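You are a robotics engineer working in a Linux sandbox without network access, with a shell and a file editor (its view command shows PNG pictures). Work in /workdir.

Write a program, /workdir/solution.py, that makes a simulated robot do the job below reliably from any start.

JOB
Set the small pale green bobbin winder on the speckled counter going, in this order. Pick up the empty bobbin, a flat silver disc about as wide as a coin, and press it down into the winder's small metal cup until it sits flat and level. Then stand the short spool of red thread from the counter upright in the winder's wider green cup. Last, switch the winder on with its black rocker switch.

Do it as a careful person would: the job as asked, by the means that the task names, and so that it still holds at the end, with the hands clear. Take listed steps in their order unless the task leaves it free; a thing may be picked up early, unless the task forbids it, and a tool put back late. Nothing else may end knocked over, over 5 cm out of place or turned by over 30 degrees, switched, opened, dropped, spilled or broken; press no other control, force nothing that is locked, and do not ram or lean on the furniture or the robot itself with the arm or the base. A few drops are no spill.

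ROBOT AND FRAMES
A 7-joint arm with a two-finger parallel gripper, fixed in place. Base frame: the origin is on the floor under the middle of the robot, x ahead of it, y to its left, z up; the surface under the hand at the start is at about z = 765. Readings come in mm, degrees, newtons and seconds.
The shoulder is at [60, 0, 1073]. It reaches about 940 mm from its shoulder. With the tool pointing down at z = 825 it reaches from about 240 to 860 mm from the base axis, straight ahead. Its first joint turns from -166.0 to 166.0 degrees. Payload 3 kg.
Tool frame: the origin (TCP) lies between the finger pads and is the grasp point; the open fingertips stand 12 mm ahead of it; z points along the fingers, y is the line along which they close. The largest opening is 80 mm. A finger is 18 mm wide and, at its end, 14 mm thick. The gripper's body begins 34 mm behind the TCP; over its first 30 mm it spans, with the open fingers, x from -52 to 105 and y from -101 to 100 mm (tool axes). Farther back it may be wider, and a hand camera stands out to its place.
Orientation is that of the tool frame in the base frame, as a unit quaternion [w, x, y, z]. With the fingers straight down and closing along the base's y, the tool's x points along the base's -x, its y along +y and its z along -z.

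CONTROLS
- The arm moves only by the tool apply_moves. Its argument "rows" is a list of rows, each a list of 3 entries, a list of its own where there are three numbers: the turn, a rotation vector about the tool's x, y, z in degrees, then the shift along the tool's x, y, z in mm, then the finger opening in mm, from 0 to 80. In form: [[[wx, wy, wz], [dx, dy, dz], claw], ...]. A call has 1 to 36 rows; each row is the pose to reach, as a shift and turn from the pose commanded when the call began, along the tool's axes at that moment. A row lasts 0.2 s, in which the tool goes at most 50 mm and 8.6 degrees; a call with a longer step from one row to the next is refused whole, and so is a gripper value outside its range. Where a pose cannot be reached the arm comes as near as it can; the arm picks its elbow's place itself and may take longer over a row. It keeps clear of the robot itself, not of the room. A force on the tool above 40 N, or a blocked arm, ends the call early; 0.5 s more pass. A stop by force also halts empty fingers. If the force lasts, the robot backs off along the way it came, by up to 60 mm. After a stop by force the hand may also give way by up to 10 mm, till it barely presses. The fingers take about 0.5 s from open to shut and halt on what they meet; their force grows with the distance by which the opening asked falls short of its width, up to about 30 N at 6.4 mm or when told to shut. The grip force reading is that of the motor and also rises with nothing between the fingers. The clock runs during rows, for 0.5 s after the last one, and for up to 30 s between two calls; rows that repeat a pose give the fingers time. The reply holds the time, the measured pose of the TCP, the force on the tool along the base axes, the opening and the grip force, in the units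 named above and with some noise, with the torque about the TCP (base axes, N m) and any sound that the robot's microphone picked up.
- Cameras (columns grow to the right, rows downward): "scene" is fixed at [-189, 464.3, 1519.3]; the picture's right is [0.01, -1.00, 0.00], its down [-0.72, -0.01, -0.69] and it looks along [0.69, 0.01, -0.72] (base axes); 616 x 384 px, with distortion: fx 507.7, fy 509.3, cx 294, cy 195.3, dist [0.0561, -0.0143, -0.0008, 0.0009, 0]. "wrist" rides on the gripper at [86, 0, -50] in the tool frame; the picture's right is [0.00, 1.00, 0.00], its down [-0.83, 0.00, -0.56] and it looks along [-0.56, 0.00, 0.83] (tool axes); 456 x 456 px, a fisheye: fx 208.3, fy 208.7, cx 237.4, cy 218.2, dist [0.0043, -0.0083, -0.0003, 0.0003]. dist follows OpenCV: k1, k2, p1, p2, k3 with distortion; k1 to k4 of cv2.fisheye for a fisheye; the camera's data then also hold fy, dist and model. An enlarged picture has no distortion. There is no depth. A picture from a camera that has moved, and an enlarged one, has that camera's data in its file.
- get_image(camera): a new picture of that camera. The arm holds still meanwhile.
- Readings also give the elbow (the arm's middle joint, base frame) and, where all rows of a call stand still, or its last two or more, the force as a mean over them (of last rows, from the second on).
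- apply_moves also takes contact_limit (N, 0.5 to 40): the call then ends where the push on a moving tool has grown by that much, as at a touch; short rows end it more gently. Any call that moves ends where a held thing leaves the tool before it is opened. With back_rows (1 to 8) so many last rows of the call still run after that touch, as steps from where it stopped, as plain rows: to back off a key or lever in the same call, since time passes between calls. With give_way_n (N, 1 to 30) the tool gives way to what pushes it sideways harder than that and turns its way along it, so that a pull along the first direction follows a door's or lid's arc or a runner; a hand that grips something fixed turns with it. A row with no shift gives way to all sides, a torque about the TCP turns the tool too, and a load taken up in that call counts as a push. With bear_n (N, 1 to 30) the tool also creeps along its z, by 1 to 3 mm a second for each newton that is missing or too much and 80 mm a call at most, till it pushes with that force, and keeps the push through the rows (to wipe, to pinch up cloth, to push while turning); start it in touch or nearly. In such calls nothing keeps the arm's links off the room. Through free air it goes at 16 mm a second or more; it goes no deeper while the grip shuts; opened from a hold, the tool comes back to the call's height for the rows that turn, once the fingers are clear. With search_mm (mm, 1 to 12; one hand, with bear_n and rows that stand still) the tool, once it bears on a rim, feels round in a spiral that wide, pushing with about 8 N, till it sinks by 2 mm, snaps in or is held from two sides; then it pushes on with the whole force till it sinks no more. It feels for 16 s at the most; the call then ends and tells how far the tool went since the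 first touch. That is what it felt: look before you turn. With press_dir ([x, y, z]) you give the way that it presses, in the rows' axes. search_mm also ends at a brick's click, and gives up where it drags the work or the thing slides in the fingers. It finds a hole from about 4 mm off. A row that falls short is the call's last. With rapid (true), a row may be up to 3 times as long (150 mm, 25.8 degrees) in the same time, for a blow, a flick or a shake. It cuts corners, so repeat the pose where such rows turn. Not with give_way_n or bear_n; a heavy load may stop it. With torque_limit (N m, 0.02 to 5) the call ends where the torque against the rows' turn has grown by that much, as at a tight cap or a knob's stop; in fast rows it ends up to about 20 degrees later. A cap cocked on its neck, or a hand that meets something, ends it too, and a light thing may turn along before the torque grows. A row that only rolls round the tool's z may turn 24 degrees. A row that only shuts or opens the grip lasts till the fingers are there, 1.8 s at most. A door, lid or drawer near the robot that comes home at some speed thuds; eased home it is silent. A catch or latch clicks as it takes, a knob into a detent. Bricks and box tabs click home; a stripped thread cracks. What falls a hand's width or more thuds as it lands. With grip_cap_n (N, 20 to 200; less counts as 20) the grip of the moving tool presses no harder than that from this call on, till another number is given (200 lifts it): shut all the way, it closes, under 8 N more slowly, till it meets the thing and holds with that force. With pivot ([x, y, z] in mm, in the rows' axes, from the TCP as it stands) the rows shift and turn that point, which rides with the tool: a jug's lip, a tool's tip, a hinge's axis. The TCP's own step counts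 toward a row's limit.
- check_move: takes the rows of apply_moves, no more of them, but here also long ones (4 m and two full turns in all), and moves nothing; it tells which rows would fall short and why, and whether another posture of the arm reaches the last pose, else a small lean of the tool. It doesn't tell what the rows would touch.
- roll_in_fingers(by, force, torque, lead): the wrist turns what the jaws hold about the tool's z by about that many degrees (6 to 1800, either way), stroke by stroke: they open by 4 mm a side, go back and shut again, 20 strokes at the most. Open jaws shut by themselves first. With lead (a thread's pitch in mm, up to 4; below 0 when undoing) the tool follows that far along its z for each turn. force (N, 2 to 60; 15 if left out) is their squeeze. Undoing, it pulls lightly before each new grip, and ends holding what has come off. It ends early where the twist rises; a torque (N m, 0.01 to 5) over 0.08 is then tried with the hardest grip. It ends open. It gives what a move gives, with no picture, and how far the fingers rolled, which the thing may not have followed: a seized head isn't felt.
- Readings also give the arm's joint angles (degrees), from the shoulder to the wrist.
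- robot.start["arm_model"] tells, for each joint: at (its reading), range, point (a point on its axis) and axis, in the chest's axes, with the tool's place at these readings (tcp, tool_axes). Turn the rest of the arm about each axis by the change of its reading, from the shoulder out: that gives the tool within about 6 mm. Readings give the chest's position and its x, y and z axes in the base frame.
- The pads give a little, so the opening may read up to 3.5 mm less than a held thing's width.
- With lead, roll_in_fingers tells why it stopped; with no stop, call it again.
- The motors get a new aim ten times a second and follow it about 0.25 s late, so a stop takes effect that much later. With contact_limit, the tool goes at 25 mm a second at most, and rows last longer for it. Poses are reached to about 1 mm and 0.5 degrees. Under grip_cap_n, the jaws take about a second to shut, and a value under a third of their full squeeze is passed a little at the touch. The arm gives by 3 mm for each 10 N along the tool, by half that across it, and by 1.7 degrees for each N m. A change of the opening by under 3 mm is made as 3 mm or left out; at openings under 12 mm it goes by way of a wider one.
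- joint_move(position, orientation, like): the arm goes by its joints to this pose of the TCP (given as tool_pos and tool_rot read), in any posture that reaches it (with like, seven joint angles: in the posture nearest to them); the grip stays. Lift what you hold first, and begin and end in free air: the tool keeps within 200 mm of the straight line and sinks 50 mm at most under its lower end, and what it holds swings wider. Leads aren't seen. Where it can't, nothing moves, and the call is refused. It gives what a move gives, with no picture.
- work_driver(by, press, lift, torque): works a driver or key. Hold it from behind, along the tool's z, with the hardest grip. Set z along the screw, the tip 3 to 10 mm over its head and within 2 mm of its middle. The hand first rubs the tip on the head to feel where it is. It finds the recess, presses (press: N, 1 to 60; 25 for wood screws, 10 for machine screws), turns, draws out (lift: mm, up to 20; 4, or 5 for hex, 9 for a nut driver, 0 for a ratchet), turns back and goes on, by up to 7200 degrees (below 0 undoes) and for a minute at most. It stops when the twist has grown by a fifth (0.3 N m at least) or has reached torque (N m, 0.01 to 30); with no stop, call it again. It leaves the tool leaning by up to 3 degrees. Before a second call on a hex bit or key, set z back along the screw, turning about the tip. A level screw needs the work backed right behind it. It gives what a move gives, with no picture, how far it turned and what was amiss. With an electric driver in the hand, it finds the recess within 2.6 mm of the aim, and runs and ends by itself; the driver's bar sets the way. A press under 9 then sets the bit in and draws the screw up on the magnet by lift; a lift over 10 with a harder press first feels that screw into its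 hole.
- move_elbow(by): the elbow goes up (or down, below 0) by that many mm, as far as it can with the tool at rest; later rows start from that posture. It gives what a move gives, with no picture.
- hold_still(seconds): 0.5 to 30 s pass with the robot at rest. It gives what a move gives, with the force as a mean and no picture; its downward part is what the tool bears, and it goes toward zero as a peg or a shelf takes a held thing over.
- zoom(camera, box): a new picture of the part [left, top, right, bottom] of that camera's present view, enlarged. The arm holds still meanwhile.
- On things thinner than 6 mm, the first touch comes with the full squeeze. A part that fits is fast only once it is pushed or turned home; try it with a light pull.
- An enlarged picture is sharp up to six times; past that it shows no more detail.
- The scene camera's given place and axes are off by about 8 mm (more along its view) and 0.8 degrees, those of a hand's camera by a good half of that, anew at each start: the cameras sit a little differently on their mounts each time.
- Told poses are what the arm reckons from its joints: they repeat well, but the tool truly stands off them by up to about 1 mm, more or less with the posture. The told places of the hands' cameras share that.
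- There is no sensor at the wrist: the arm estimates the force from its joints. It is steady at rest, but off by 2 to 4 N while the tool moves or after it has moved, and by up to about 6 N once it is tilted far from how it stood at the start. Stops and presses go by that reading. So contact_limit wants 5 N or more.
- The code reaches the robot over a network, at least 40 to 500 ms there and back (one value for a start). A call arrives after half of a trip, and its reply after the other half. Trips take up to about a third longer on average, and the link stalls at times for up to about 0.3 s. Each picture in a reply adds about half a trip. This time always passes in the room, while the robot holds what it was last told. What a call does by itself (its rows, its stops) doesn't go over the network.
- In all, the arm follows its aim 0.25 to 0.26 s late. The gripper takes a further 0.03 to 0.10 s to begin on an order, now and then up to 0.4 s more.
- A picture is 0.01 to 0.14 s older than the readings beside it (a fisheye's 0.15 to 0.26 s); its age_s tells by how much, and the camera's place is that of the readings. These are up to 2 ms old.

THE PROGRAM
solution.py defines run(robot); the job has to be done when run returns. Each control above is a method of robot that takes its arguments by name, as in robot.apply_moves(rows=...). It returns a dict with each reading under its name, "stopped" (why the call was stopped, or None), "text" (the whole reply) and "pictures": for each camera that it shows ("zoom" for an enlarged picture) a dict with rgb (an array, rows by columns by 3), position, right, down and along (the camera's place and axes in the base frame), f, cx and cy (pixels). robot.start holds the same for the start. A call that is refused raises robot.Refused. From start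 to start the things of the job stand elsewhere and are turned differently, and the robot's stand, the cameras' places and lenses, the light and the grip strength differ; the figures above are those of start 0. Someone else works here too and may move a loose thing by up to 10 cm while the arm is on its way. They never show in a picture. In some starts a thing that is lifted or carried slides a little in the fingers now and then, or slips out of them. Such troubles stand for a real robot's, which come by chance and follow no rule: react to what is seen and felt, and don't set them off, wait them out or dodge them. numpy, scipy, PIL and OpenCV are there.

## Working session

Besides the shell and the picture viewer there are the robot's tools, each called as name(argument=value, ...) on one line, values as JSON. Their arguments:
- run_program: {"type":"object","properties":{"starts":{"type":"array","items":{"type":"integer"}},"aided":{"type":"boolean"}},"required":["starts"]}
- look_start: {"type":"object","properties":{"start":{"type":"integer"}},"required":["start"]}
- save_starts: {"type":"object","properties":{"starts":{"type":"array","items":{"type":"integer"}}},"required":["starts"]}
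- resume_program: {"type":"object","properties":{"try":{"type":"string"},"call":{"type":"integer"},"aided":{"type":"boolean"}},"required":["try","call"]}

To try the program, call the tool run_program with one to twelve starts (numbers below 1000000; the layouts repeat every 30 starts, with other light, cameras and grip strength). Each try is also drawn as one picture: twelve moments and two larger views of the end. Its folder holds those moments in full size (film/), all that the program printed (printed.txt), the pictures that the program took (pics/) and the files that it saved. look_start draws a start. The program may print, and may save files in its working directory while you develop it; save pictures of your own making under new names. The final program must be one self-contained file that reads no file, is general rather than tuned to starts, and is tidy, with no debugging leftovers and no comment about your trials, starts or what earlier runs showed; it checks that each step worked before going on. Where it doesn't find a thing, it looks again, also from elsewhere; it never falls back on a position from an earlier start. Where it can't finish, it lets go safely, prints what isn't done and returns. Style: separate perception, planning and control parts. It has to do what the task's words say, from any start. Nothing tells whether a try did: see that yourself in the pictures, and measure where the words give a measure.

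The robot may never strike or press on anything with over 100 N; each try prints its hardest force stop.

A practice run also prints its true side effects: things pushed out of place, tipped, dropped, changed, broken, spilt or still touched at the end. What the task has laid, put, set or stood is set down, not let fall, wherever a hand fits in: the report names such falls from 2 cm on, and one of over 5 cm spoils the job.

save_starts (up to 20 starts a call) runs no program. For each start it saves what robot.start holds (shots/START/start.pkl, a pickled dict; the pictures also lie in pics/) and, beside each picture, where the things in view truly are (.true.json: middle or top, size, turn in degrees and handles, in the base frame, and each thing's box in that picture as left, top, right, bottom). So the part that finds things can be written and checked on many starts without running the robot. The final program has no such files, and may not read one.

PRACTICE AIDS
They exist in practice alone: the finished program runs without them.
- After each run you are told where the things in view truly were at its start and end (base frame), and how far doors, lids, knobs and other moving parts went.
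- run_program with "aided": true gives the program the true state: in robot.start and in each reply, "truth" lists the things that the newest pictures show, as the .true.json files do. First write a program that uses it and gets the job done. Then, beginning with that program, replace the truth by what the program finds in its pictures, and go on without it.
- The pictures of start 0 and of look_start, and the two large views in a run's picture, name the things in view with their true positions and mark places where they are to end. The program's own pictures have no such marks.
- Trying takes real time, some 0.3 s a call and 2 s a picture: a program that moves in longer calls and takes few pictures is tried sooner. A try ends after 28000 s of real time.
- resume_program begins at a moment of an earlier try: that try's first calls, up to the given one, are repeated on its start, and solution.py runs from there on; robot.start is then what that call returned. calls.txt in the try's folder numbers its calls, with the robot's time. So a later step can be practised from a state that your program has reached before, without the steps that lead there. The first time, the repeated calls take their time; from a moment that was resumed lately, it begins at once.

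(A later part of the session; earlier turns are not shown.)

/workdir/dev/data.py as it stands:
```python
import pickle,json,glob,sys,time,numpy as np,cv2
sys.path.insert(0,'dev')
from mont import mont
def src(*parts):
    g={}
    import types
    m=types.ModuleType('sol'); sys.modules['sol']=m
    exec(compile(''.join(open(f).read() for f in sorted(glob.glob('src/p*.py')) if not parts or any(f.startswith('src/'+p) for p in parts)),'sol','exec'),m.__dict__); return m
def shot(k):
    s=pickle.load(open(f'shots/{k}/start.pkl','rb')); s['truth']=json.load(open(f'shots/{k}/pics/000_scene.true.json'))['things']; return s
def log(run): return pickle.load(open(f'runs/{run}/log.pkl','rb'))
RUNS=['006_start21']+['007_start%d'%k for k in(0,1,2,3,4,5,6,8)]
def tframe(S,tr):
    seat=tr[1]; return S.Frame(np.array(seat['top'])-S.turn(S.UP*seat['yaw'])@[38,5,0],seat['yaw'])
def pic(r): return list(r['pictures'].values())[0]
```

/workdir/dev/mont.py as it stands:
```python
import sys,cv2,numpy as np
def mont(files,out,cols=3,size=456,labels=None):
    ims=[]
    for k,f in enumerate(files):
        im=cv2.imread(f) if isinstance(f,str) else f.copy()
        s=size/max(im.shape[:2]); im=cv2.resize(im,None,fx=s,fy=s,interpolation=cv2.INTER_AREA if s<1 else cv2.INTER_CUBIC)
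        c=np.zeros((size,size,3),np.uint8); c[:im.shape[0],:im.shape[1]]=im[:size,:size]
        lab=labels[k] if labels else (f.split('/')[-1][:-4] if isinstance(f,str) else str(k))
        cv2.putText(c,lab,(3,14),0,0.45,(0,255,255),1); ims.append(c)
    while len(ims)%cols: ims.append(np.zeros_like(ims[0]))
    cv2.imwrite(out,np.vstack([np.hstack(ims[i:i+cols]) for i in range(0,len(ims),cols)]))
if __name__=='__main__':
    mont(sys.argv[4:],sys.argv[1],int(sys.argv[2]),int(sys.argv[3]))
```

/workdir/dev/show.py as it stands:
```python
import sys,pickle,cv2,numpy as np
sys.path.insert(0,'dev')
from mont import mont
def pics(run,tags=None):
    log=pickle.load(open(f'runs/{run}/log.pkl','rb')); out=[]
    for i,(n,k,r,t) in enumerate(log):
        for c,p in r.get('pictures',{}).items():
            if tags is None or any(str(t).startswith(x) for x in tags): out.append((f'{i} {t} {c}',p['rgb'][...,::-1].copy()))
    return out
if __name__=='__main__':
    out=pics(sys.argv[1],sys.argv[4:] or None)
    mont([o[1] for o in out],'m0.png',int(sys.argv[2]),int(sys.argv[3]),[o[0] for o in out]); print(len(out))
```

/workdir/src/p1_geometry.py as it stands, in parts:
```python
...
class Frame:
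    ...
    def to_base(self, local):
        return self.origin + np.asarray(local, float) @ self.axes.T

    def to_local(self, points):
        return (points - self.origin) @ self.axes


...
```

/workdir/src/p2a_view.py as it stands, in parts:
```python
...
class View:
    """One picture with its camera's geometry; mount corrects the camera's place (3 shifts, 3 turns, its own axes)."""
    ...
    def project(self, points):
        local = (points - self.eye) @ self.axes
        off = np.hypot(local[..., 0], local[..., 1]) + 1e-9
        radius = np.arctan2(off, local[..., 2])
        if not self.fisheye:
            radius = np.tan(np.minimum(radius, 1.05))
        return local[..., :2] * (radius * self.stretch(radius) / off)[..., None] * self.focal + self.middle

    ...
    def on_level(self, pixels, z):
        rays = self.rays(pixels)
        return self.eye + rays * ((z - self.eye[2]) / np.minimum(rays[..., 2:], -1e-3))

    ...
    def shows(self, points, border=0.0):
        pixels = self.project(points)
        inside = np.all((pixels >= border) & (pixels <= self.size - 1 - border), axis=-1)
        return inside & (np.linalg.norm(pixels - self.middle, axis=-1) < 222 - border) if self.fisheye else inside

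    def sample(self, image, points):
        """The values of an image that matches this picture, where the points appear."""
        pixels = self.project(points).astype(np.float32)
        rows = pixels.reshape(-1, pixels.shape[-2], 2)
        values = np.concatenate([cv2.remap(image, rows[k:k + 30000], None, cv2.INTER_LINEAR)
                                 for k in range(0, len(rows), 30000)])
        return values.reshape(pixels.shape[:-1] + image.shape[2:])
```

View /workdir/m0.png

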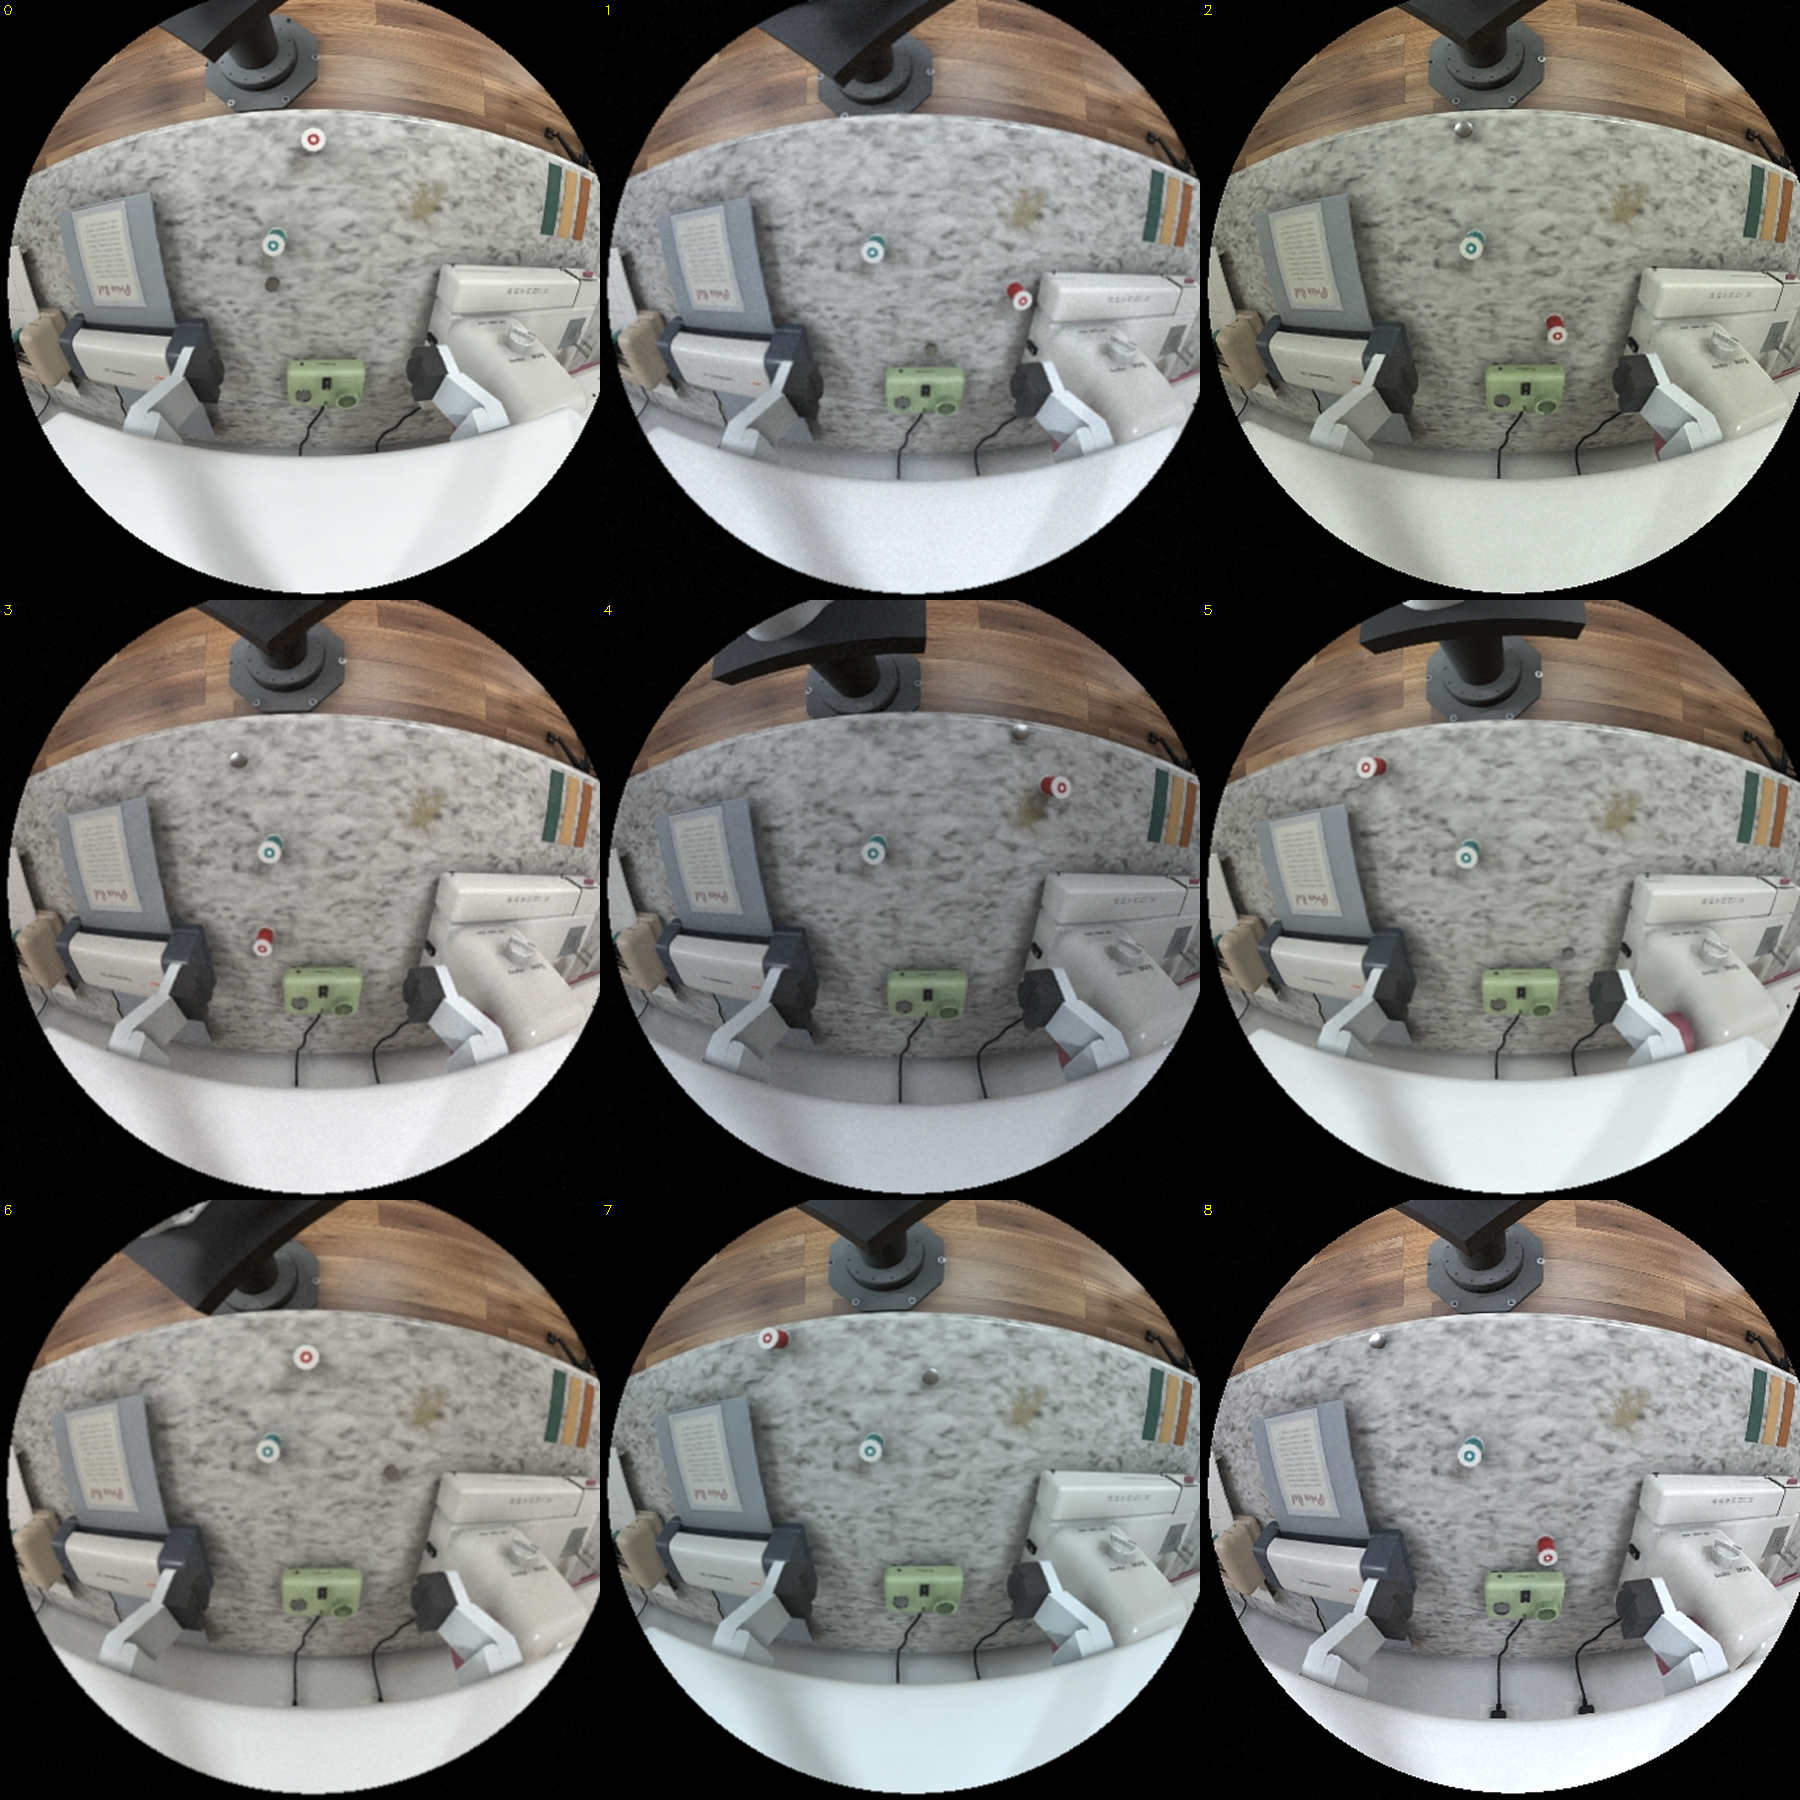

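```bash
cd /workdir && cat > dev/ring.py <<'E'
import sys; sys.path.insert(0,'dev')
from data import *
S=src('p0','p1','p2a')
np.set_printoptions(precision=2,suppress=True,linewidth=200)
def field(img,sig,wide,floor):
    L=np.log(img.astype(np.float32)+12)
    L=cv2.GaussianBlur(L,(0,0),sig)-(cv2.GaussianBlur(L,(0,0),sig*wide) if wide else 0)
    gx=cv2.Sobel(L,-1,1,0,scale=1/8); gy=cv2.Sobel(L,-1,0,1,scale=1/8)
    xx,yy,xy=(gx*gx).sum(2),(gy*gy).sum(2),(gx*gy).sum(2); e=xx+yy
    fl=floor**2*np.median(e[e>0])
    return np.dstack([xx-yy,2*xy])/(e+fl)[...,None]
def ringmap(v,F,centre,half,res,**kw):
    t=np.arange(-half,half,res); X,Y=np.meshgrid(t+centre[0],t+centre[1]); P=F.to_base(np.dstack([X,Y,np.full_like(X,11.5)]))
    im=v.sample(v.rgb,P); ok=v.shows(P,2); f=field(im,**kw)*cv2.erode(ok.astype(np.uint8),np.ones((7,7)))[...,None]
    k=np.arange(-13,13.01,res); kx,ky=np.meshgrid(k,k); r=np.hypot(kx,ky)+1e-6; w=np.exp(-.5*((r-10.2)/.45)**2); w/=w.sum()
    s=cv2.filter2D(f[...,0],-1,w*(kx*kx-ky*ky)/r/r)+cv2.filter2D(f[...,1],-1,w*2*kx*ky/r/r)
    return s,X,Y,im
if __name__=='__main__':
  logs={r:log(r) for r in RUNS}
  for kw in (dict(sig=1.,wide=0,floor=2),dict(sig=1.,wide=0,floor=4),dict(sig=1.,wide=2,floor=2),dict(sig=1.,wide=2,floor=4),dict(sig=.7,wide=2,floor=3),dict(sig=1.4,wide=2,floor=3)):
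    out=[];ims=[]
    for run in RUNS:
        L=logs[run]; tr=L[0][2]['truth']; F=tframe(S,tr); b=F.to_local(np.array(tr[0]['centre'])); sp=F.to_local(np.array(tr[2]['centre']))
        for tag in('tile',):
            best=0;false=(0,0,0)
            for n,k,r,t in L:
                if t==tag and r['pictures']:
                    v=S.View(pic(r)); c=F.to_local(v.on_level(v.size/2,765+11)); s,X,Y,im=ringmap(v,F,c,190,.5,**kw)
                    near=np.hypot(X-b[0],Y-b[1])<20
                    free=(Y>-425)&(Y<-50)&(X>-260)&(X<320)&(np.hypot(X-70,Y+250)>45)&(np.hypot(X-sp[0],Y-sp[1])>45)&~near
                    if near.any(): 
                        m=s[near].max()
                        if m>best: best=m; i=np.unravel_index(np.where(near,s,0).argmax(),s.shape); crop=cv2.getRectSubPix(im,(90,90),(float(i[1]),float(i[0])))[...,::-1]
                    i=np.unravel_index(np.where(free,s,0).argmax(),s.shape); false=max(false,(s[i],X[i],Y[i]))
            out.append('%.2f/%.2f'%(best,false[0])); ims.append(crop)
    print(kw,*out)
  mont(ims,'m0.png',9,200)
E
python dev/ring.py
```

```text
{'sig': 1.0, 'wide': 0, 'floor': 2} 0.77/0.44 0.48/0.39 0.51/0.38 0.57/0.40 0.59/0.40 0.60/0.42 0.64/0.40 0.60/0.47 0.63/0.39
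{'sig': 1.0, 'wide': 0, 'floor': 4} 0.64/0.35 0.44/0.36 0.45/0.34 0.50/0.35 0.44/0.36 0.52/0.35 0.52/0.37 0.47/0.36 0.56/0.34
{'sig': 1.0, 'wide': 2, 'floor': 2} 0.72/0.41 0.37/0.38 0.66/0.39 0.65/0.36 0.51/0.38 0.54/0.40 0.55/0.34 0.63/0.40 0.68/0.39
{'sig': 1.0, 'wide': 2, 'floor': 4} 0.65/0.40 0.32/0.30 0.59/0.34 0.58/0.30 0.43/0.32 0.46/0.36 0.42/0.28 0.56/0.38 0.59/0.35
{'sig': 0.7, 'wide': 2, 'floor': 3} 0.69/0.39 0.30/0.30 0.62/0.35 0.61/0.31 0.47/0.31 0.47/0.38 0.43/0.29 0.61/0.38 0.65/0.37
{'sig': 1.4, 'wide': 2, 'floor': 3} 0.69/0.39 0.39/0.37 0.63/0.37 0.63/0.36 0.48/0.35 0.52/0.38 0.53/0.34 0.54/0.38 0.63/0.38
```

View /workdir/m0.png

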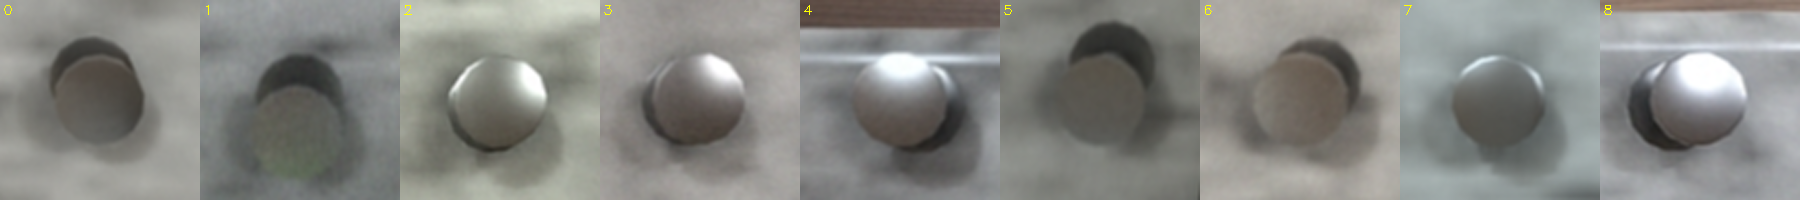

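```bash
cd /workdir && cat > dev/ring.py <<'E'
import sys; sys.path.insert(0,'dev')
from data import *
S=src('p0','p1','p2a')
np.set_printoptions(precision=2,suppress=True,linewidth=200)
def field(img,sig,wide,floor):
    L=np.log(img.astype(np.float32)+12)
    L=cv2.GaussianBlur(L,(0,0),sig)-(cv2.GaussianBlur(L,(0,0),sig*wide) if wide else 0)
    gx=cv2.Sobel(L,-1,1,0,scale=1/8); gy=cv2.Sobel(L,-1,0,1,scale=1/8)
    xx,yy,xy=(gx*gx).sum(2),(gy*gy).sum(2),(gx*gy).sum(2); e=xx+yy
    fl=floor**2*np.median(e[e>1e-12])
    return np.dstack([xx-yy,2*xy])/(e+fl)[...,None]
def ringmap(v,F,centre,half,res,z,**kw):
    t=np.arange(-half,half,res); X,Y=np.meshgrid(t+centre[0],t+centre[1]); P=F.to_base(np.dstack([X,Y,np.full_like(X,z)]))
    im=v.sample(v.rgb,P); ok=v.shows(P,2); f=field(im,**kw)*cv2.erode(ok.astype(np.uint8),np.ones((7,7)))[...,None]
    k=np.arange(-13,13.01,res); kx,ky=np.meshgrid(k,k); r=np.hypot(kx,ky)+1e-6; w=np.exp(-.5*((r-10.2)/.4)**2); w/=w.sum()
    s=cv2.filter2D(f[...,0],-1,w*(kx*kx-ky*ky)/r/r)+cv2.filter2D(f[...,1],-1,w*2*kx*ky/r/r)
    return s,X,Y,im
if __name__=='__main__':
  logs={r:log(r) for r in RUNS}
  for tag,half,res in(('tile',190,.5),('bobbin_hover_full',150,.5),('bobbin_hover',60,.25),('scene_tile',220,.5)):
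   for kw in (dict(sig=1.,wide=0,floor=2),dict(sig=1.,wide=2,floor=1.5),dict(sig=1.,wide=3,floor=2),dict(sig=1.4,wide=2,floor=2)):
    out=[];ims=[]
    for run in RUNS:
        L=logs[run]; tr=L[0][2]['truth']; F=tframe(S,tr)
        best=0;false=(0,0,0)
        for n,k,r,t in L:
                if t==tag and r['pictures']:
                    tr=r['truth']; b=F.to_local(np.array(tr[0]['centre'])); sp=F.to_local(np.array(tr[2]['centre']))
                    v=S.View(pic(r)); c=F.to_local(v.on_level(v.size/2,765+11)); s,X,Y,im=ringmap(v,F,c,half,res,11.5,**kw); s=s+.7*ringmap(v,F,c,half,res,.7,**kw)[0]
                    near=np.hypot(X-b[0],Y-b[1])<30
                    free=(Y>-425)&(Y<-50)&(X>-260)&(X<320)&(np.hypot(X-70,Y+250)>45)&(np.hypot(X-sp[0],Y-sp[1])>45)&~near
                    if near.any(): 
                        m=s[near].max()
                        if m>best: best=m; i=np.unravel_index(np.where(near,s,0).argmax(),s.shape); crop=cv2.getRectSubPix(im,(90,90),(float(i[1]),float(i[0])))[...,::-1]
                    i=np.unravel_index(np.where(free,s,0).argmax(),s.shape); false=max(false,(s[i],X[i],Y[i]))
        out.append('%.2f/%.2f'%(best,false[0])); ims.append(crop)
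    print(tag,list(kw.values()),*out)
E
python dev/ring.py
```

```text
tile [1.0, 0, 2] 1.17/0.56 0.79/0.51 0.73/0.51 0.76/0.54 0.61/0.59 0.98/0.53 1.04/0.59 1.01/0.55 0.79/0.51
tile [1.0, 2, 1.5] 1.13/0.60 0.64/0.44 1.08/0.42 1.02/0.40 0.78/0.40 0.86/0.45 0.90/0.39 1.14/0.55 0.99/0.43
tile [1.0, 3, 2] 1.12/0.57 0.71/0.40 1.04/0.42 1.03/0.45 0.76/0.40 0.84/0.49 0.90/0.42 1.06/0.53 0.92/0.46
tile [1.4, 2, 2] 1.14/0.57 0.76/0.42 1.05/0.44 1.05/0.49 0.77/0.42 0.84/0.51 0.93/0.46 1.04/0.55 0.93/0.49
bobbin_hover_full [1.0, 0, 2] 0.97/0.66 0.73/0.55 0.66/0.58 0.66/0.54 0.65/0.33 0.00/0.00 0.00/0.00 0.80/0.68 0.63/0.49
bobbin_hover_full [1.0, 2, 1.5] 1.04/0.69 0.72/0.52 0.82/0.53 0.81/0.49 0.74/0.33 0.00/0.00 0.00/0.00 0.97/0.67 0.78/0.41
bobbin_hover_full [1.0, 3, 2] 1.05/0.69 0.75/0.53 0.84/0.58 0.83/0.53 0.75/0.35 0.00/0.00 0.00/0.00 0.96/0.68 0.76/0.41
bobbin_hover_full [1.4, 2, 2] 1.06/0.71 0.78/0.54 0.86/0.60 0.84/0.56 0.78/0.36 0.00/0.00 0.00/0.00 0.95/0.68 0.77/0.41
bobbin_hover [1.0, 0, 2] 0.86/0.36 0.00/0.00 0.74/0.33 0.80/0.33 0.70/0.19 0.00/0.00 0.00/0.00 0.76/0.30 0.51/0.20
bobbin_hover [1.0, 2, 1.5] 0.94/0.33 0.00/0.00 0.90/0.30 0.96/0.32 0.87/0.16 0.00/0.00 0.00/0.00 1.06/0.33 0.87/0.22
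bobbin_hover [1.0, 3, 2] 0.96/0.39 0.00/0.00 0.88/0.28 0.95/0.36 0.82/0.18 0.00/0.00 0.00/0.00 1.03/0.32 0.85/0.23
bobbin_hover [1.4, 2, 2] 0.98/0.40 0.00/0.00 0.91/0.29 0.98/0.39 0.83/0.19 0.00/0.00 0.00/0.00 1.05/0.33 0.88/0.23
scene_tile [1.0, 0, 2] 0.94/1.06 1.10/0.43 0.85/0.88 0.99/0.65 0.91/0.73 0.51/1.13 1.16/0.41 1.20/0.53 1.04/0.61
scene_tile [1.0, 2, 1.5] 1.04/0.92 0.99/0.45 0.98/0.63 1.03/0.85 0.84/0.66 0.41/0.95 1.02/0.37 1.05/0.52 1.07/0.50
scene_tile [1.0, 3, 2] 1.04/0.94 1.03/0.51 0.98/0.63 1.01/0.88 0.88/0.66 0.47/0.99 1.04/0.37 1.07/0.53 1.07/0.55
scene_tile [1.4, 2, 2] 1.05/0.95 1.05/0.51 0.98/0.66 1.02/0.91 0.92/0.68 0.53/1.01 1.04/0.36 1.08/0.54 1.08/0.59
```

```bash
cd /workdir && python - <<'E'
import sys; sys.path.insert(0,'dev')
from data import *
S=src('p0','p1','p2a')
np.set_printoptions(precision=1,suppress=True,linewidth=200)
L=log('007_start6'); F=tframe(S,L[0][2]['truth']); ims=[];lab=[]
for i,(n,k,r,t) in enumerate(L):
    if str(t).startswith('spool'):
        tr=r.get('truth'); 
        print(i,n,t,len(k.get('rows',[])),F.to_local(np.array(r['tool_pos'])) if 'tool_pos' in r else '',r.get('gripper_width',''),r.get('finger_force',''),r.get('force',''),r.get('stopped'),F.to_local(np.array(tr[2]['centre'])),tr[2]['tilt'])
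        if r['pictures']: ims.append(pic(r)['rgb'][...,::-1]); lab.append(f'{i} {t}')
for run in('005_start7',):
    for i,x in enumerate(pickle.load(open(f'runs/{run}/log.pkl','rb'))):
        r=x[1] if len(x)==2 else x[2]
        if r.get('pictures') and r.get('truth') and r['truth'][2]['tilt']>20: ims.append(pic(r)['rgb'][...,::-1]); lab.append(f'{i} {x[0]}')
mont(ims[-12:],'m0.png',4,400,lab[-12:])
E
```

```text
42 get_image spool_hover_full 0     None [ 193.6 -399.5   21. ] 0
43 zoom spool_hover 0     None [ 193.6 -399.5   21. ] 0
44 apply_moves spool_hover 6 [ 195.  -398.6   30.9] 49.6 0.0 [1.9, -0.7, -0.3] None [ 193.6 -399.5   21. ] 0
45 apply_moves spool_hover 3 [ 195.  -398.5   31. ] 26.0 25.7 [2.0, -0.8, -0.5] None [ 193.6 -399.5   21. ] 0
46 zoom spool_grasp 0     None [ 193.6 -399.5   21. ] 0
47 apply_moves spool_grasp 3 [ 195.5 -398.9   46.5] 26.0 26.5 [1.8, -0.7, -1.5] None [ 194.3 -400.2   37. ] 0
48 zoom spool_lift 0     None [ 194.3 -400.2   37. ] 0
49 apply_moves spool_lift 28 [-35.   10.8 104.5] 25.2 25.5 [-0.8, -3.1, 1.7] None [-26.3  -2.8  82. ] 43
50 zoom spool_over 0     None [-27.8  -2.8  82. ] 43
51 apply_moves spool_over 3 [-41.9  23.5 104.2] 25.2 26.0 [-1.1, -1.1, 0.0] None [-33.4   8.5  82. ] 46
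52 apply_moves spool_over 13 [-42.6  24.2  99.1] 25.2 25.5 [-0.5, -0.4, 0.5] stopped in row 6: the force on the tool changed by as much as was asked; the commanded pose now lies on the row's line, as far along as the tool got [-34.1   9.2  78. ] 48
53 zoom spool_in 0     None [-34.1   9.2  78. ] 48
54 apply_moves spool_in 3 [-41.9  23.8  99. ] 42.0 0.0 [-0.9, -0.3, 0.6] None [-37.   17.7  69. ] 73
55 apply_moves spool_in 4 [-42.   23.6 154.4] 42.0 0.1 [-0.1, 0.8, -0.3] None [-37.   17.7  69. ] 73
56 zoom spool_set 0     None [-37.   17.7  69. ] 73
57 apply_moves spool_set 2 [-42.3  23.2 174.3] 42.0 0.0 [-1.4, -0.3, 0.5] None [-37.   17.7  69. ] 73
58 apply_moves spool_set 3 [-42.6  23.2 174.3] 0.0 19.0 [-1.1, -0.9, 0.9] None [-37.   17.7  69. ] 73
59 apply_moves spool_set 4 [  0.2 -29.4  91.7] 0.0 19.3 [0.6, 0.9, 0.2] None [-37.   17.7  69. ] 73
```

View /workdir/m0.png

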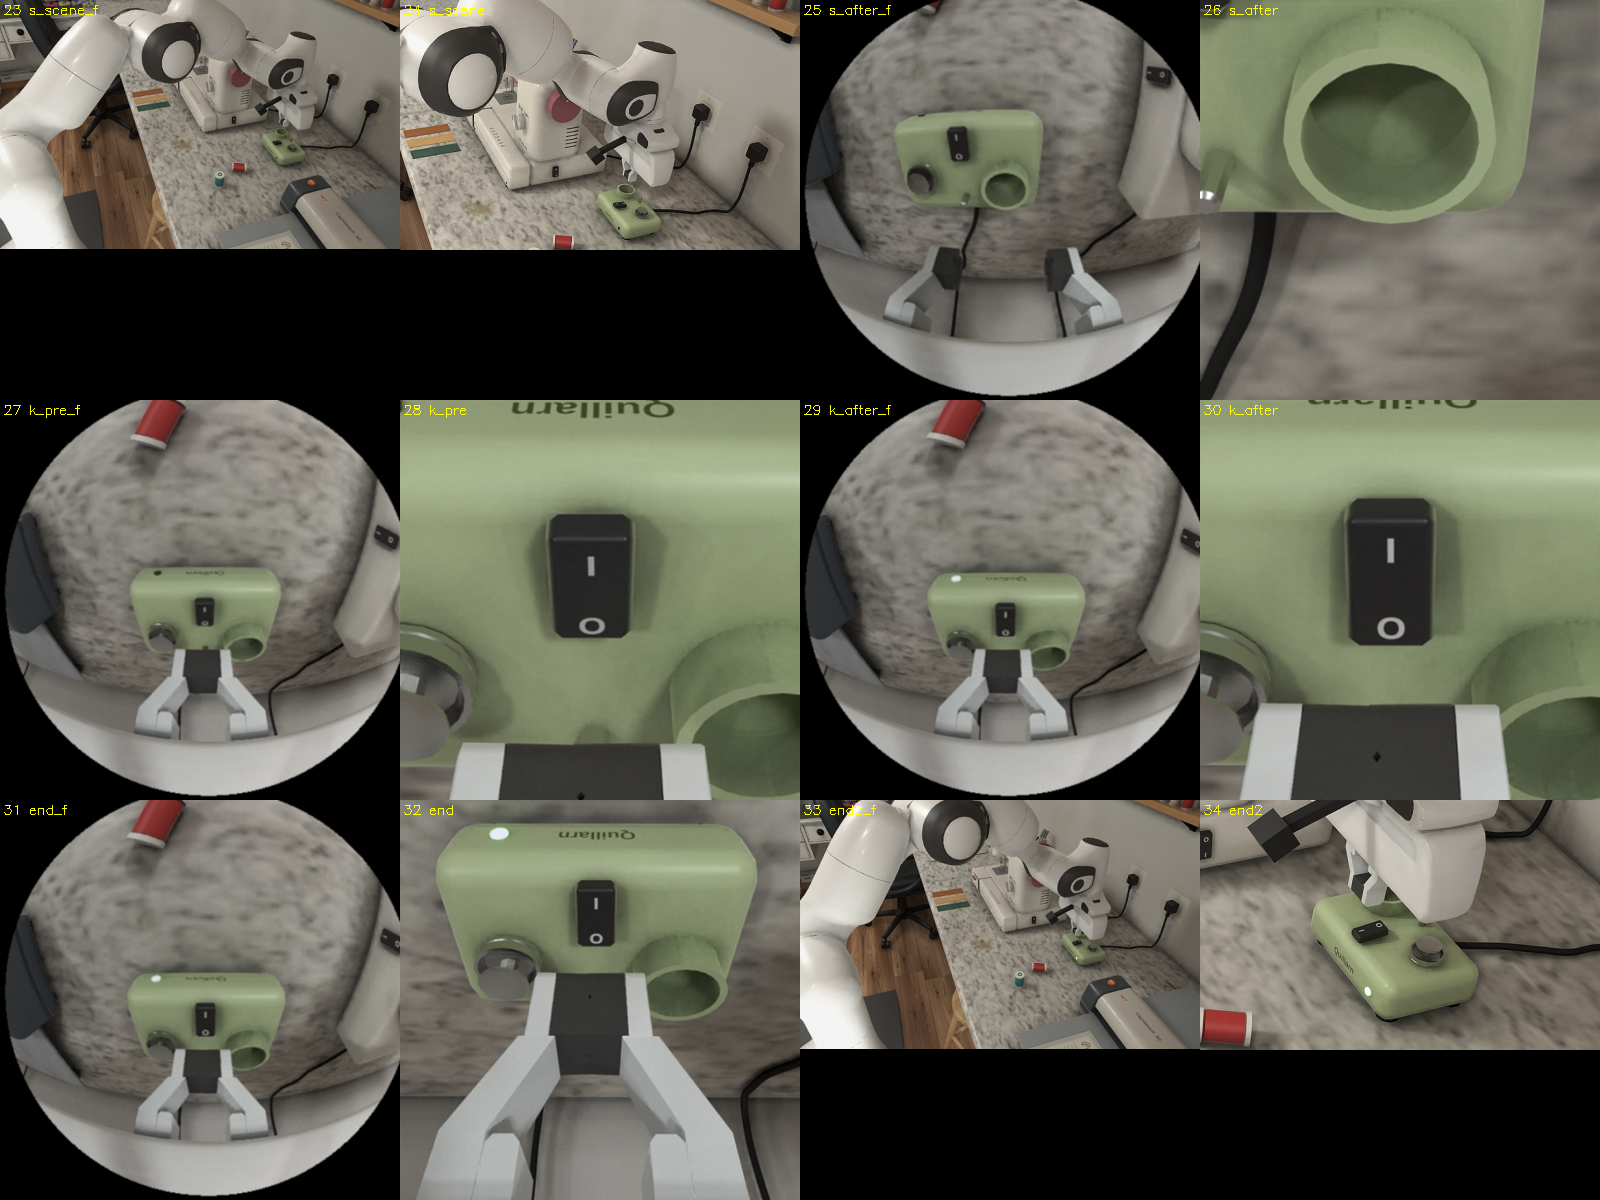

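```bash
cd /workdir && python dev/show.py 007_start6 4 400 spool end; ls runs/007_start6 runs/007_start6/film; tail -12 runs/007_start6/printed.txt
```

```text
8
runs/007_start6:
calls.txt
film
film.png
log.pkl
pics
printed.txt
solution.py

runs/007_start6/film:
00_0s.png
01_5s.png
02_21s.png
03_28s.png
04_33s.png
05_40s.png
06_54s.png
07_59s.png
08_68s.png
09_74s.png
10_86s.png
11_89s.png
go [ 195. -399.   92.] 385 20 err [ 0.3 -0.2 -1.4] dq [-3.  0.  3. -0. -1. -0.  1.]  top 121 [ 36.6  -2.4   1.3 161.5 -61.1  19.2 -64.4]
  in hand spool spool_grasp along -1.7 side -0.2 up -10.0 tilt 0 w 26.0
  in hand spool spool_lift along -1.7 side -0.6 up -9.5 tilt 0 w 26.0
go [-36.  11. 104.] 479 20 err [ 0.2 -0.9  0.5] dq [ 0. -0. -0.  1.  0. -1.  0.]  top 104 [  30.4   60.2   40.    74.7  -42.    39.  -176.3]
  in hand spool spool_over along -15.4 side 0.3 up -22.5 tilt 43 w 25.2
touch dz 12.6 [-0.5, -0.4, 0.5] stopped in row 6: the force on the tool changed by as much as was asked; the commanded pose now lies on the row's line, as far along as the tool got
  in hand spool spool_in along -17.2 side -0.2 up -21.1 tilt 48 w 25.2
  !! spool moved [-34.   9.  78.] [-37.  18.  69.] 73 at spool_set tcp [-42.  24. 154.]
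SET spool [-37.  18.  69.] 73
go [ -1. -29.  91.] 462 20 err [ 0.4 -1.2  0.3] dq [-0. -0.  0.  0.  0.  0. -0.]  top 174 [  29.    50.7   33.3   89.8  -45.1   31.4 -154. ]
press [  0.2 -29.9  66.1] [-0.5, -0.4, 1.0] heard: click stopped in row 10: the force on the tool changed by as much as was asked; the commanded pose now lies on the row's line, as far along as the tool got
[7.0]
```

View /workdir/m0.png

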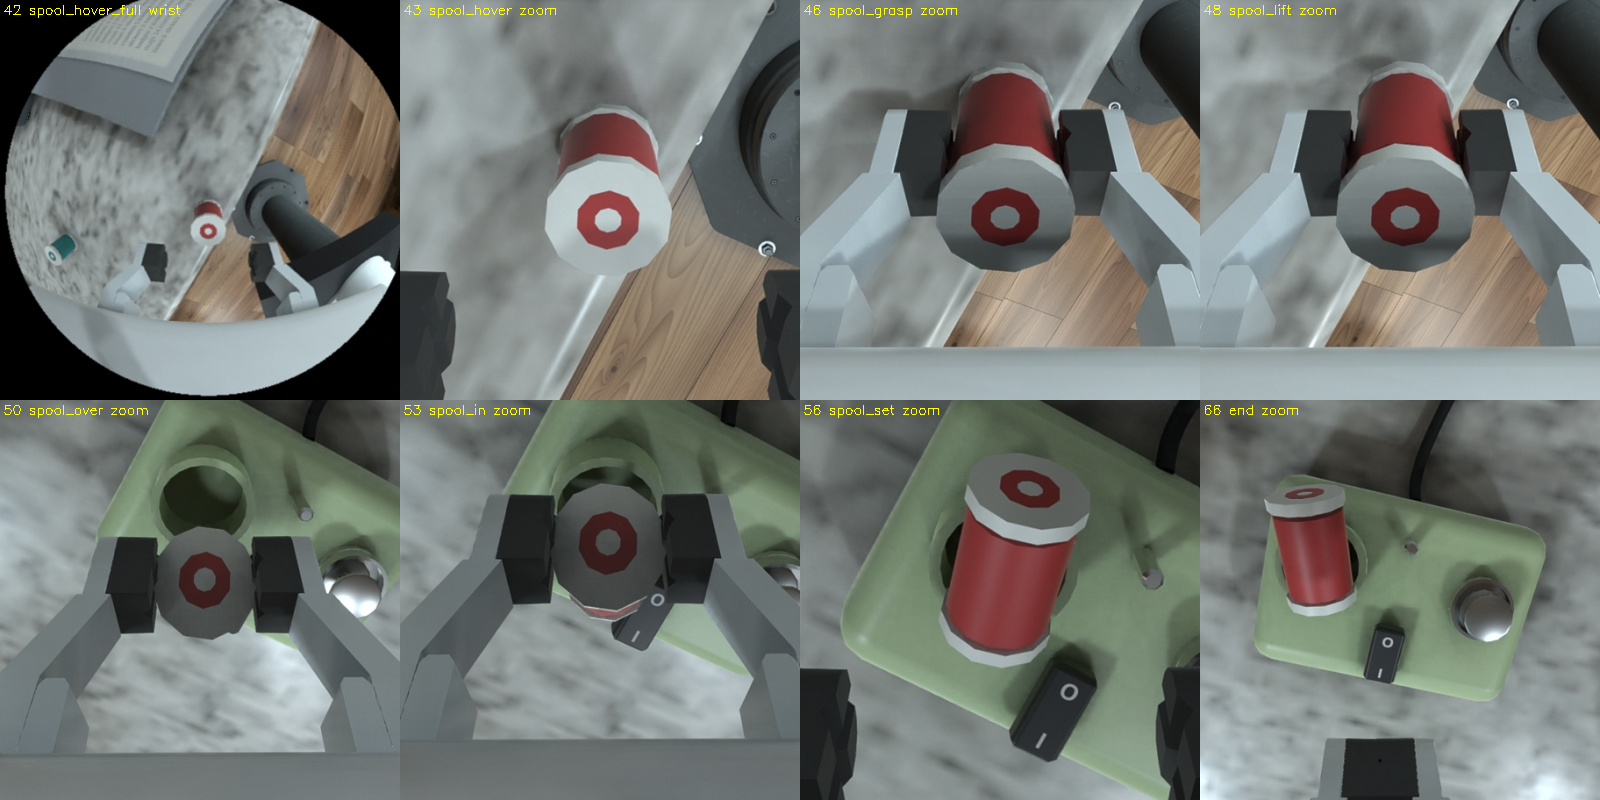

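```bash
cd /workdir && for k in 3 5 4; do echo == $k; grep -v "in hand" runs/007_start$k/printed.txt | cut -c1-190; done; python - <<'E'
import sys; sys.path.insert(0,'dev')
from data import *
print(shot(0)['arm_model'])
E
```

```text
== 3
go [  20. -270.  290.] 270 10 err [ 0.2 -0.3  0.1] dq [-2.  0.  2. -0.  0.  0. -0.]  top 361 [ 40.3 -14.5 -13.6 135.    1.3  68.1  26.9]
go [  40. -150.  200.] 210 0 err [ 0.1 -0.5 -0.2] dq [-1. -0.  1. -0.  0.  0. -0.]  top 290 [ 33.4   5.3 -13.8 128.9   2.   46.1  78.3]
go [  20. -200.  170.] 350 10 err [ 0.  -0.3 -0.4] dq [-2. -0.  2.  0.  0. -0. -0.]  top 200 [ 29.4   4.9  -3.5 133.4 -10.1  48.1 -46.9]
go [ 10. -70. 150.] 440 20 err [ 0.1 -0.4 -0.8] dq [ 3.  0. -3.  0.  2. -1. -2.]  top 170 [  21.8   18.6   -2.2  124.3  -25.3   21.3 -127.8]
go [-114. -403.   80.] 444 20 err [-0.7  0.2 -0.1] dq [-1.  0.  1.  0. -1. -0.  1.]  top 236 [ 36.1   5.7  15.6 153.1 -61.8  20.9 -63.5]
go [37.  6. 84.] 481 20 err [ 0.4  0.1 -0.3] dq [-1.  0.  1. -0. -1.  0.  1.]  top 92 [ -21.2   42.7   36.   108.6  -43.4   21.  -168.4]
touch dz -0.2 [1.3, 1.9, 1.0] stopped in row 7: the force on the tool changed by as much as was asked; the commanded pose now lies on the row's line, as far along as the tool got
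SET bobbin [37.  5. 52.] 0
go [-158. -337.   92.] 440 20 err [-0.1 -0.6 -1.3] dq [-1.  1.  1.  0. -3. -1.  2.]  top 267 [ -65.4  -23.2  122.6  145.1    2.3   14.6 -112.1]
  !! spool moved [-158. -338.   21.] [-208. -289.   21.] 0 at spool_hover_full tcp [-157. -337.   91.]
go [-207. -288.   92.] 425 20 err [-0.2 -0.5 -0.9] dq [-0. -0.  0.  0. -0. -0.  0.]  top 92 [ -74.7  -33.1  129.3  128.    10.6   28.2 -104.1]
go [-36.  10. 104.] 186 20 err [ 0.1  0.2 -0.8] dq [-0. -0.  0. -0. -0. -0.  0.]  top 104 [-119.1  -62.   118.2   87.3   77.4   74.3   64.8]
touch dz 0.7 [2.2, 1.8, 2.2] stopped in row 11: the force on the tool changed by as much as was asked; the commanded pose now lies on the row's line, as far along as the tool got
SET spool [-35.  10.  64.] 0
go [ -0. -29.  91.] 455 20 err [ 0.3 -0.7  0.4] dq [ 2. -0. -2. -0.  5.  0. -4.]  top 149 [-136.4  -33.4  157.6  116.3   20.8   14.1 -177.4]
press [ -0.5 -29.6  65.1] [-0.6, 1.5, 0.9] heard: click stopped in row 10: the force on the tool changed by as much as was asked; the commanded pose now lies on the row's line, as far along 
[7.0]
== 5
go [  20. -270.  290.] 270 10 err [-0.4  0.6 -0.2] dq [-2.  0.  2. -0.  0.  0. -0.]  top 357 [ 81.6  -8.   -6.8 128.7   4.3  68.1  28.1]
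go [  40. -150.  200.] 210 0 err [-0.2 -0.1 -0.5] dq [-2.  0.  2. -0. -0. -0.  0.]  top 290 [ 76.2  10.1  -8.1 122.4   1.9  47.6  81.9]
go [  20. -200.  170.] 350 10 err [-0.1 -0.1 -0.3] dq [ 1.  0. -1. -0.  0.  0. -0.]  top 200 [ 71.1  10.2   3.3 125.9 -10.6  50.9 -43.5]
go [ 10. -70. 150.] 440 20 err [-0.5  0.  -0.7] dq [ 1. -0. -1.  0.  0. -0. -0.]  top 170 [  61.1   23.2    7.4  116.4  -31.3   26.9 -121.3]
NO ROUTE [ -93.73515762 -209.48314514   79.75      ] 487.850414278885
== 4
go [  20. -270.  290.] 270 10 err [-0.2  0.4 -0.6] dq [ 1.  0. -1.  0. -0. -0.  0.]  top 338 [-11.7 -12.5  22.9 132.2   7.1  69.4   7.4]
go [  40. -150.  200.] 210 0 err [-0.1 -0.2 -0.4] dq [ 1.  0. -1. -0.  0.  0. -0.]  top 290 [-13.3   9.6  21.9 123.9  -4.7  47.5  71.5]
go [  20. -200.  170.] 350 10 err [-0.1  0.4  0.1] dq [-1.  0.  1.  0. -0. -0.  0.]  top 200 [-21.1   8.2  34.8 131.  -18.6  47.7 -53.1]
go [ 10. -70. 150.] 440 20 err [-0.4  0.1 -0.6] dq [-1.  0.  1. -0. -1.  0.  1.]  top 170 [ -27.4   27.3   37.9  117.9  -49.6   28.5 -123.5]
NO GRASP
{'at': [33.34, -20.84, 0.38, 136.76, 0.07, 64.07, 33.65], 'range': [[-164.0, 164.0], [-99.0, 99.0], [-164.0, 164.0], [6.0, 174.0], [-164.0, 164.0], [-33.0, 179.0], [-209.0, 119.0]], 'point': [[60.0, 0.0, 0.0], [60.0, 0.0, 0.0], [-33.9, -61.8, 295.3], [30.2, -18.9, 324.7], [347.7, 192.5, 231.0], [347.7, 192.5, 231.0], [421.0, 241.2, 124.0]], 'axis': [[0.0, 0.0, 1.0], [-0.5497, 0.8354, 0.0], [-0.2972, -0.1955, 0.9346], [-0.5549, 0.8319, -0.0024], [0.7488, 0.4982, -0.4372], [-0.5544, 0.8323, -0.0012], [0.0007, -0.0009, -1.0]], 'slides': [False, False, False, False, False, False, False], 'tcp': [421.0, 241.1, 24.0], 'tool_axes': [[-1.0, -0.0003, -0.0007], [-0.0004, 1.0, -0.0009], [0.0007, -0.0009, -1.0]]}
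```

```bash
cd /workdir && python - <<'E'
import sys; sys.path.insert(0,'dev')
from data import *
S=src('p0','p1','p2a')
np.set_printoptions(precision=2,suppress=True,linewidth=200)
def chroma(v):
    L=np.log(v.rgb.astype(np.float32)+4); return np.dstack([L[...,0]-L[...,1],L[...,2]-L[...,1],L[...,1]])
def white(v):
    C=chroma(v); m=(v.rgb.max(2)>60)&(v.rgb.max(2)<245)&(abs(C[...,:2]).max(2)<.25); return np.median(C[m],0)
# chroma histogram, painted with the mean colour
def hist(items):
    H=np.zeros((200,260)); M=np.zeros((200,260,3))
    for v,w in items:
        C=chroma(v)-w; m=v.rgb.max(2)>45; a=np.clip(((C[m][:,0]+1.0)*100).astype(int),0,259); b=np.clip(((C[m][:,1]+1.4)*100).astype(int),0,199)
        np.add.at(H,(b,a),1); np.add.at(M,(b,a),v.rgb[m])
    im=(M/np.maximum(H,1)[...,None])[...,::-1]*0+255*np.clip(np.log10(H+1)/4,0,1)[...,None]
    im=cv2.applyColorMap(im[...,0].astype(np.uint8),cv2.COLORMAP_INFERNO); im=cv2.resize(im,None,fx=3,fy=3,interpolation=cv2.INTER_NEAREST)
    for t in np.arange(-1,1.6,.5): x=int((t+1)*300); cv2.line(im,(x,0),(x,599),(90,90,90),1); cv2.putText(im,'%.1f'%t,(x+2,595),0,.4,(255,255,255))
    for t in np.arange(-1,.6,.5): y=int((t+1.4)*300); cv2.line(im,(0,y),(779,y),(90,90,90),1); cv2.putText(im,'%.1f'%t,(2,y-2),0,.4,(255,255,255))
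    return im
A=[];B=[]
for k in range(90):
    s=shot(k); v=S.View(s['pictures']['scene']); A.append((v,white(v)))
for run in RUNS:
    L=log(run); w=white(S.View(L[0][2]['pictures']['wrist']))
    B+=[(S.View(pic(r)),w) for n,k,r,t in L[1:] if r['pictures'] and t.startswith(('spool','tile','winder'))]
cv2.imwrite('m0.png',np.hstack([hist(A),hist(B)]))
for name,p in(('wheel',(-145,-100,220)),('button',(215,-60,95))):
  out=[]
  for k in range(90):
    s=shot(k); v=S.View(s['pictures']['wrist']); F=tframe(S,s['truth']); P=F.to_base(np.array([p],float))
    if v.shows(P,8)[0]:
        u=v.project(P)[0].astype(int); c=(chroma(v)-white(v))[u[1]-6:u[1]+7,u[0]-6:u[0]+7].reshape(-1,3); c=c[np.argsort(-c[:,0])[:6]].mean(0)
        if c[0]>.3: out.append(c)
  out=np.array(out); print(name,len(out),np.percentile(out,[5,50,95],axis=0))
E
```

```text
wheel 49 [[ 0.38  0.12 -0.86]
 [ 0.44  0.14 -0.52]
 [ 0.48  0.16 -0.38]]
button 88 [[ 0.32 -0.49 -0.98]
 [ 0.42 -0.39 -0.57]
 [ 0.48 -0.21 -0.32]]
```

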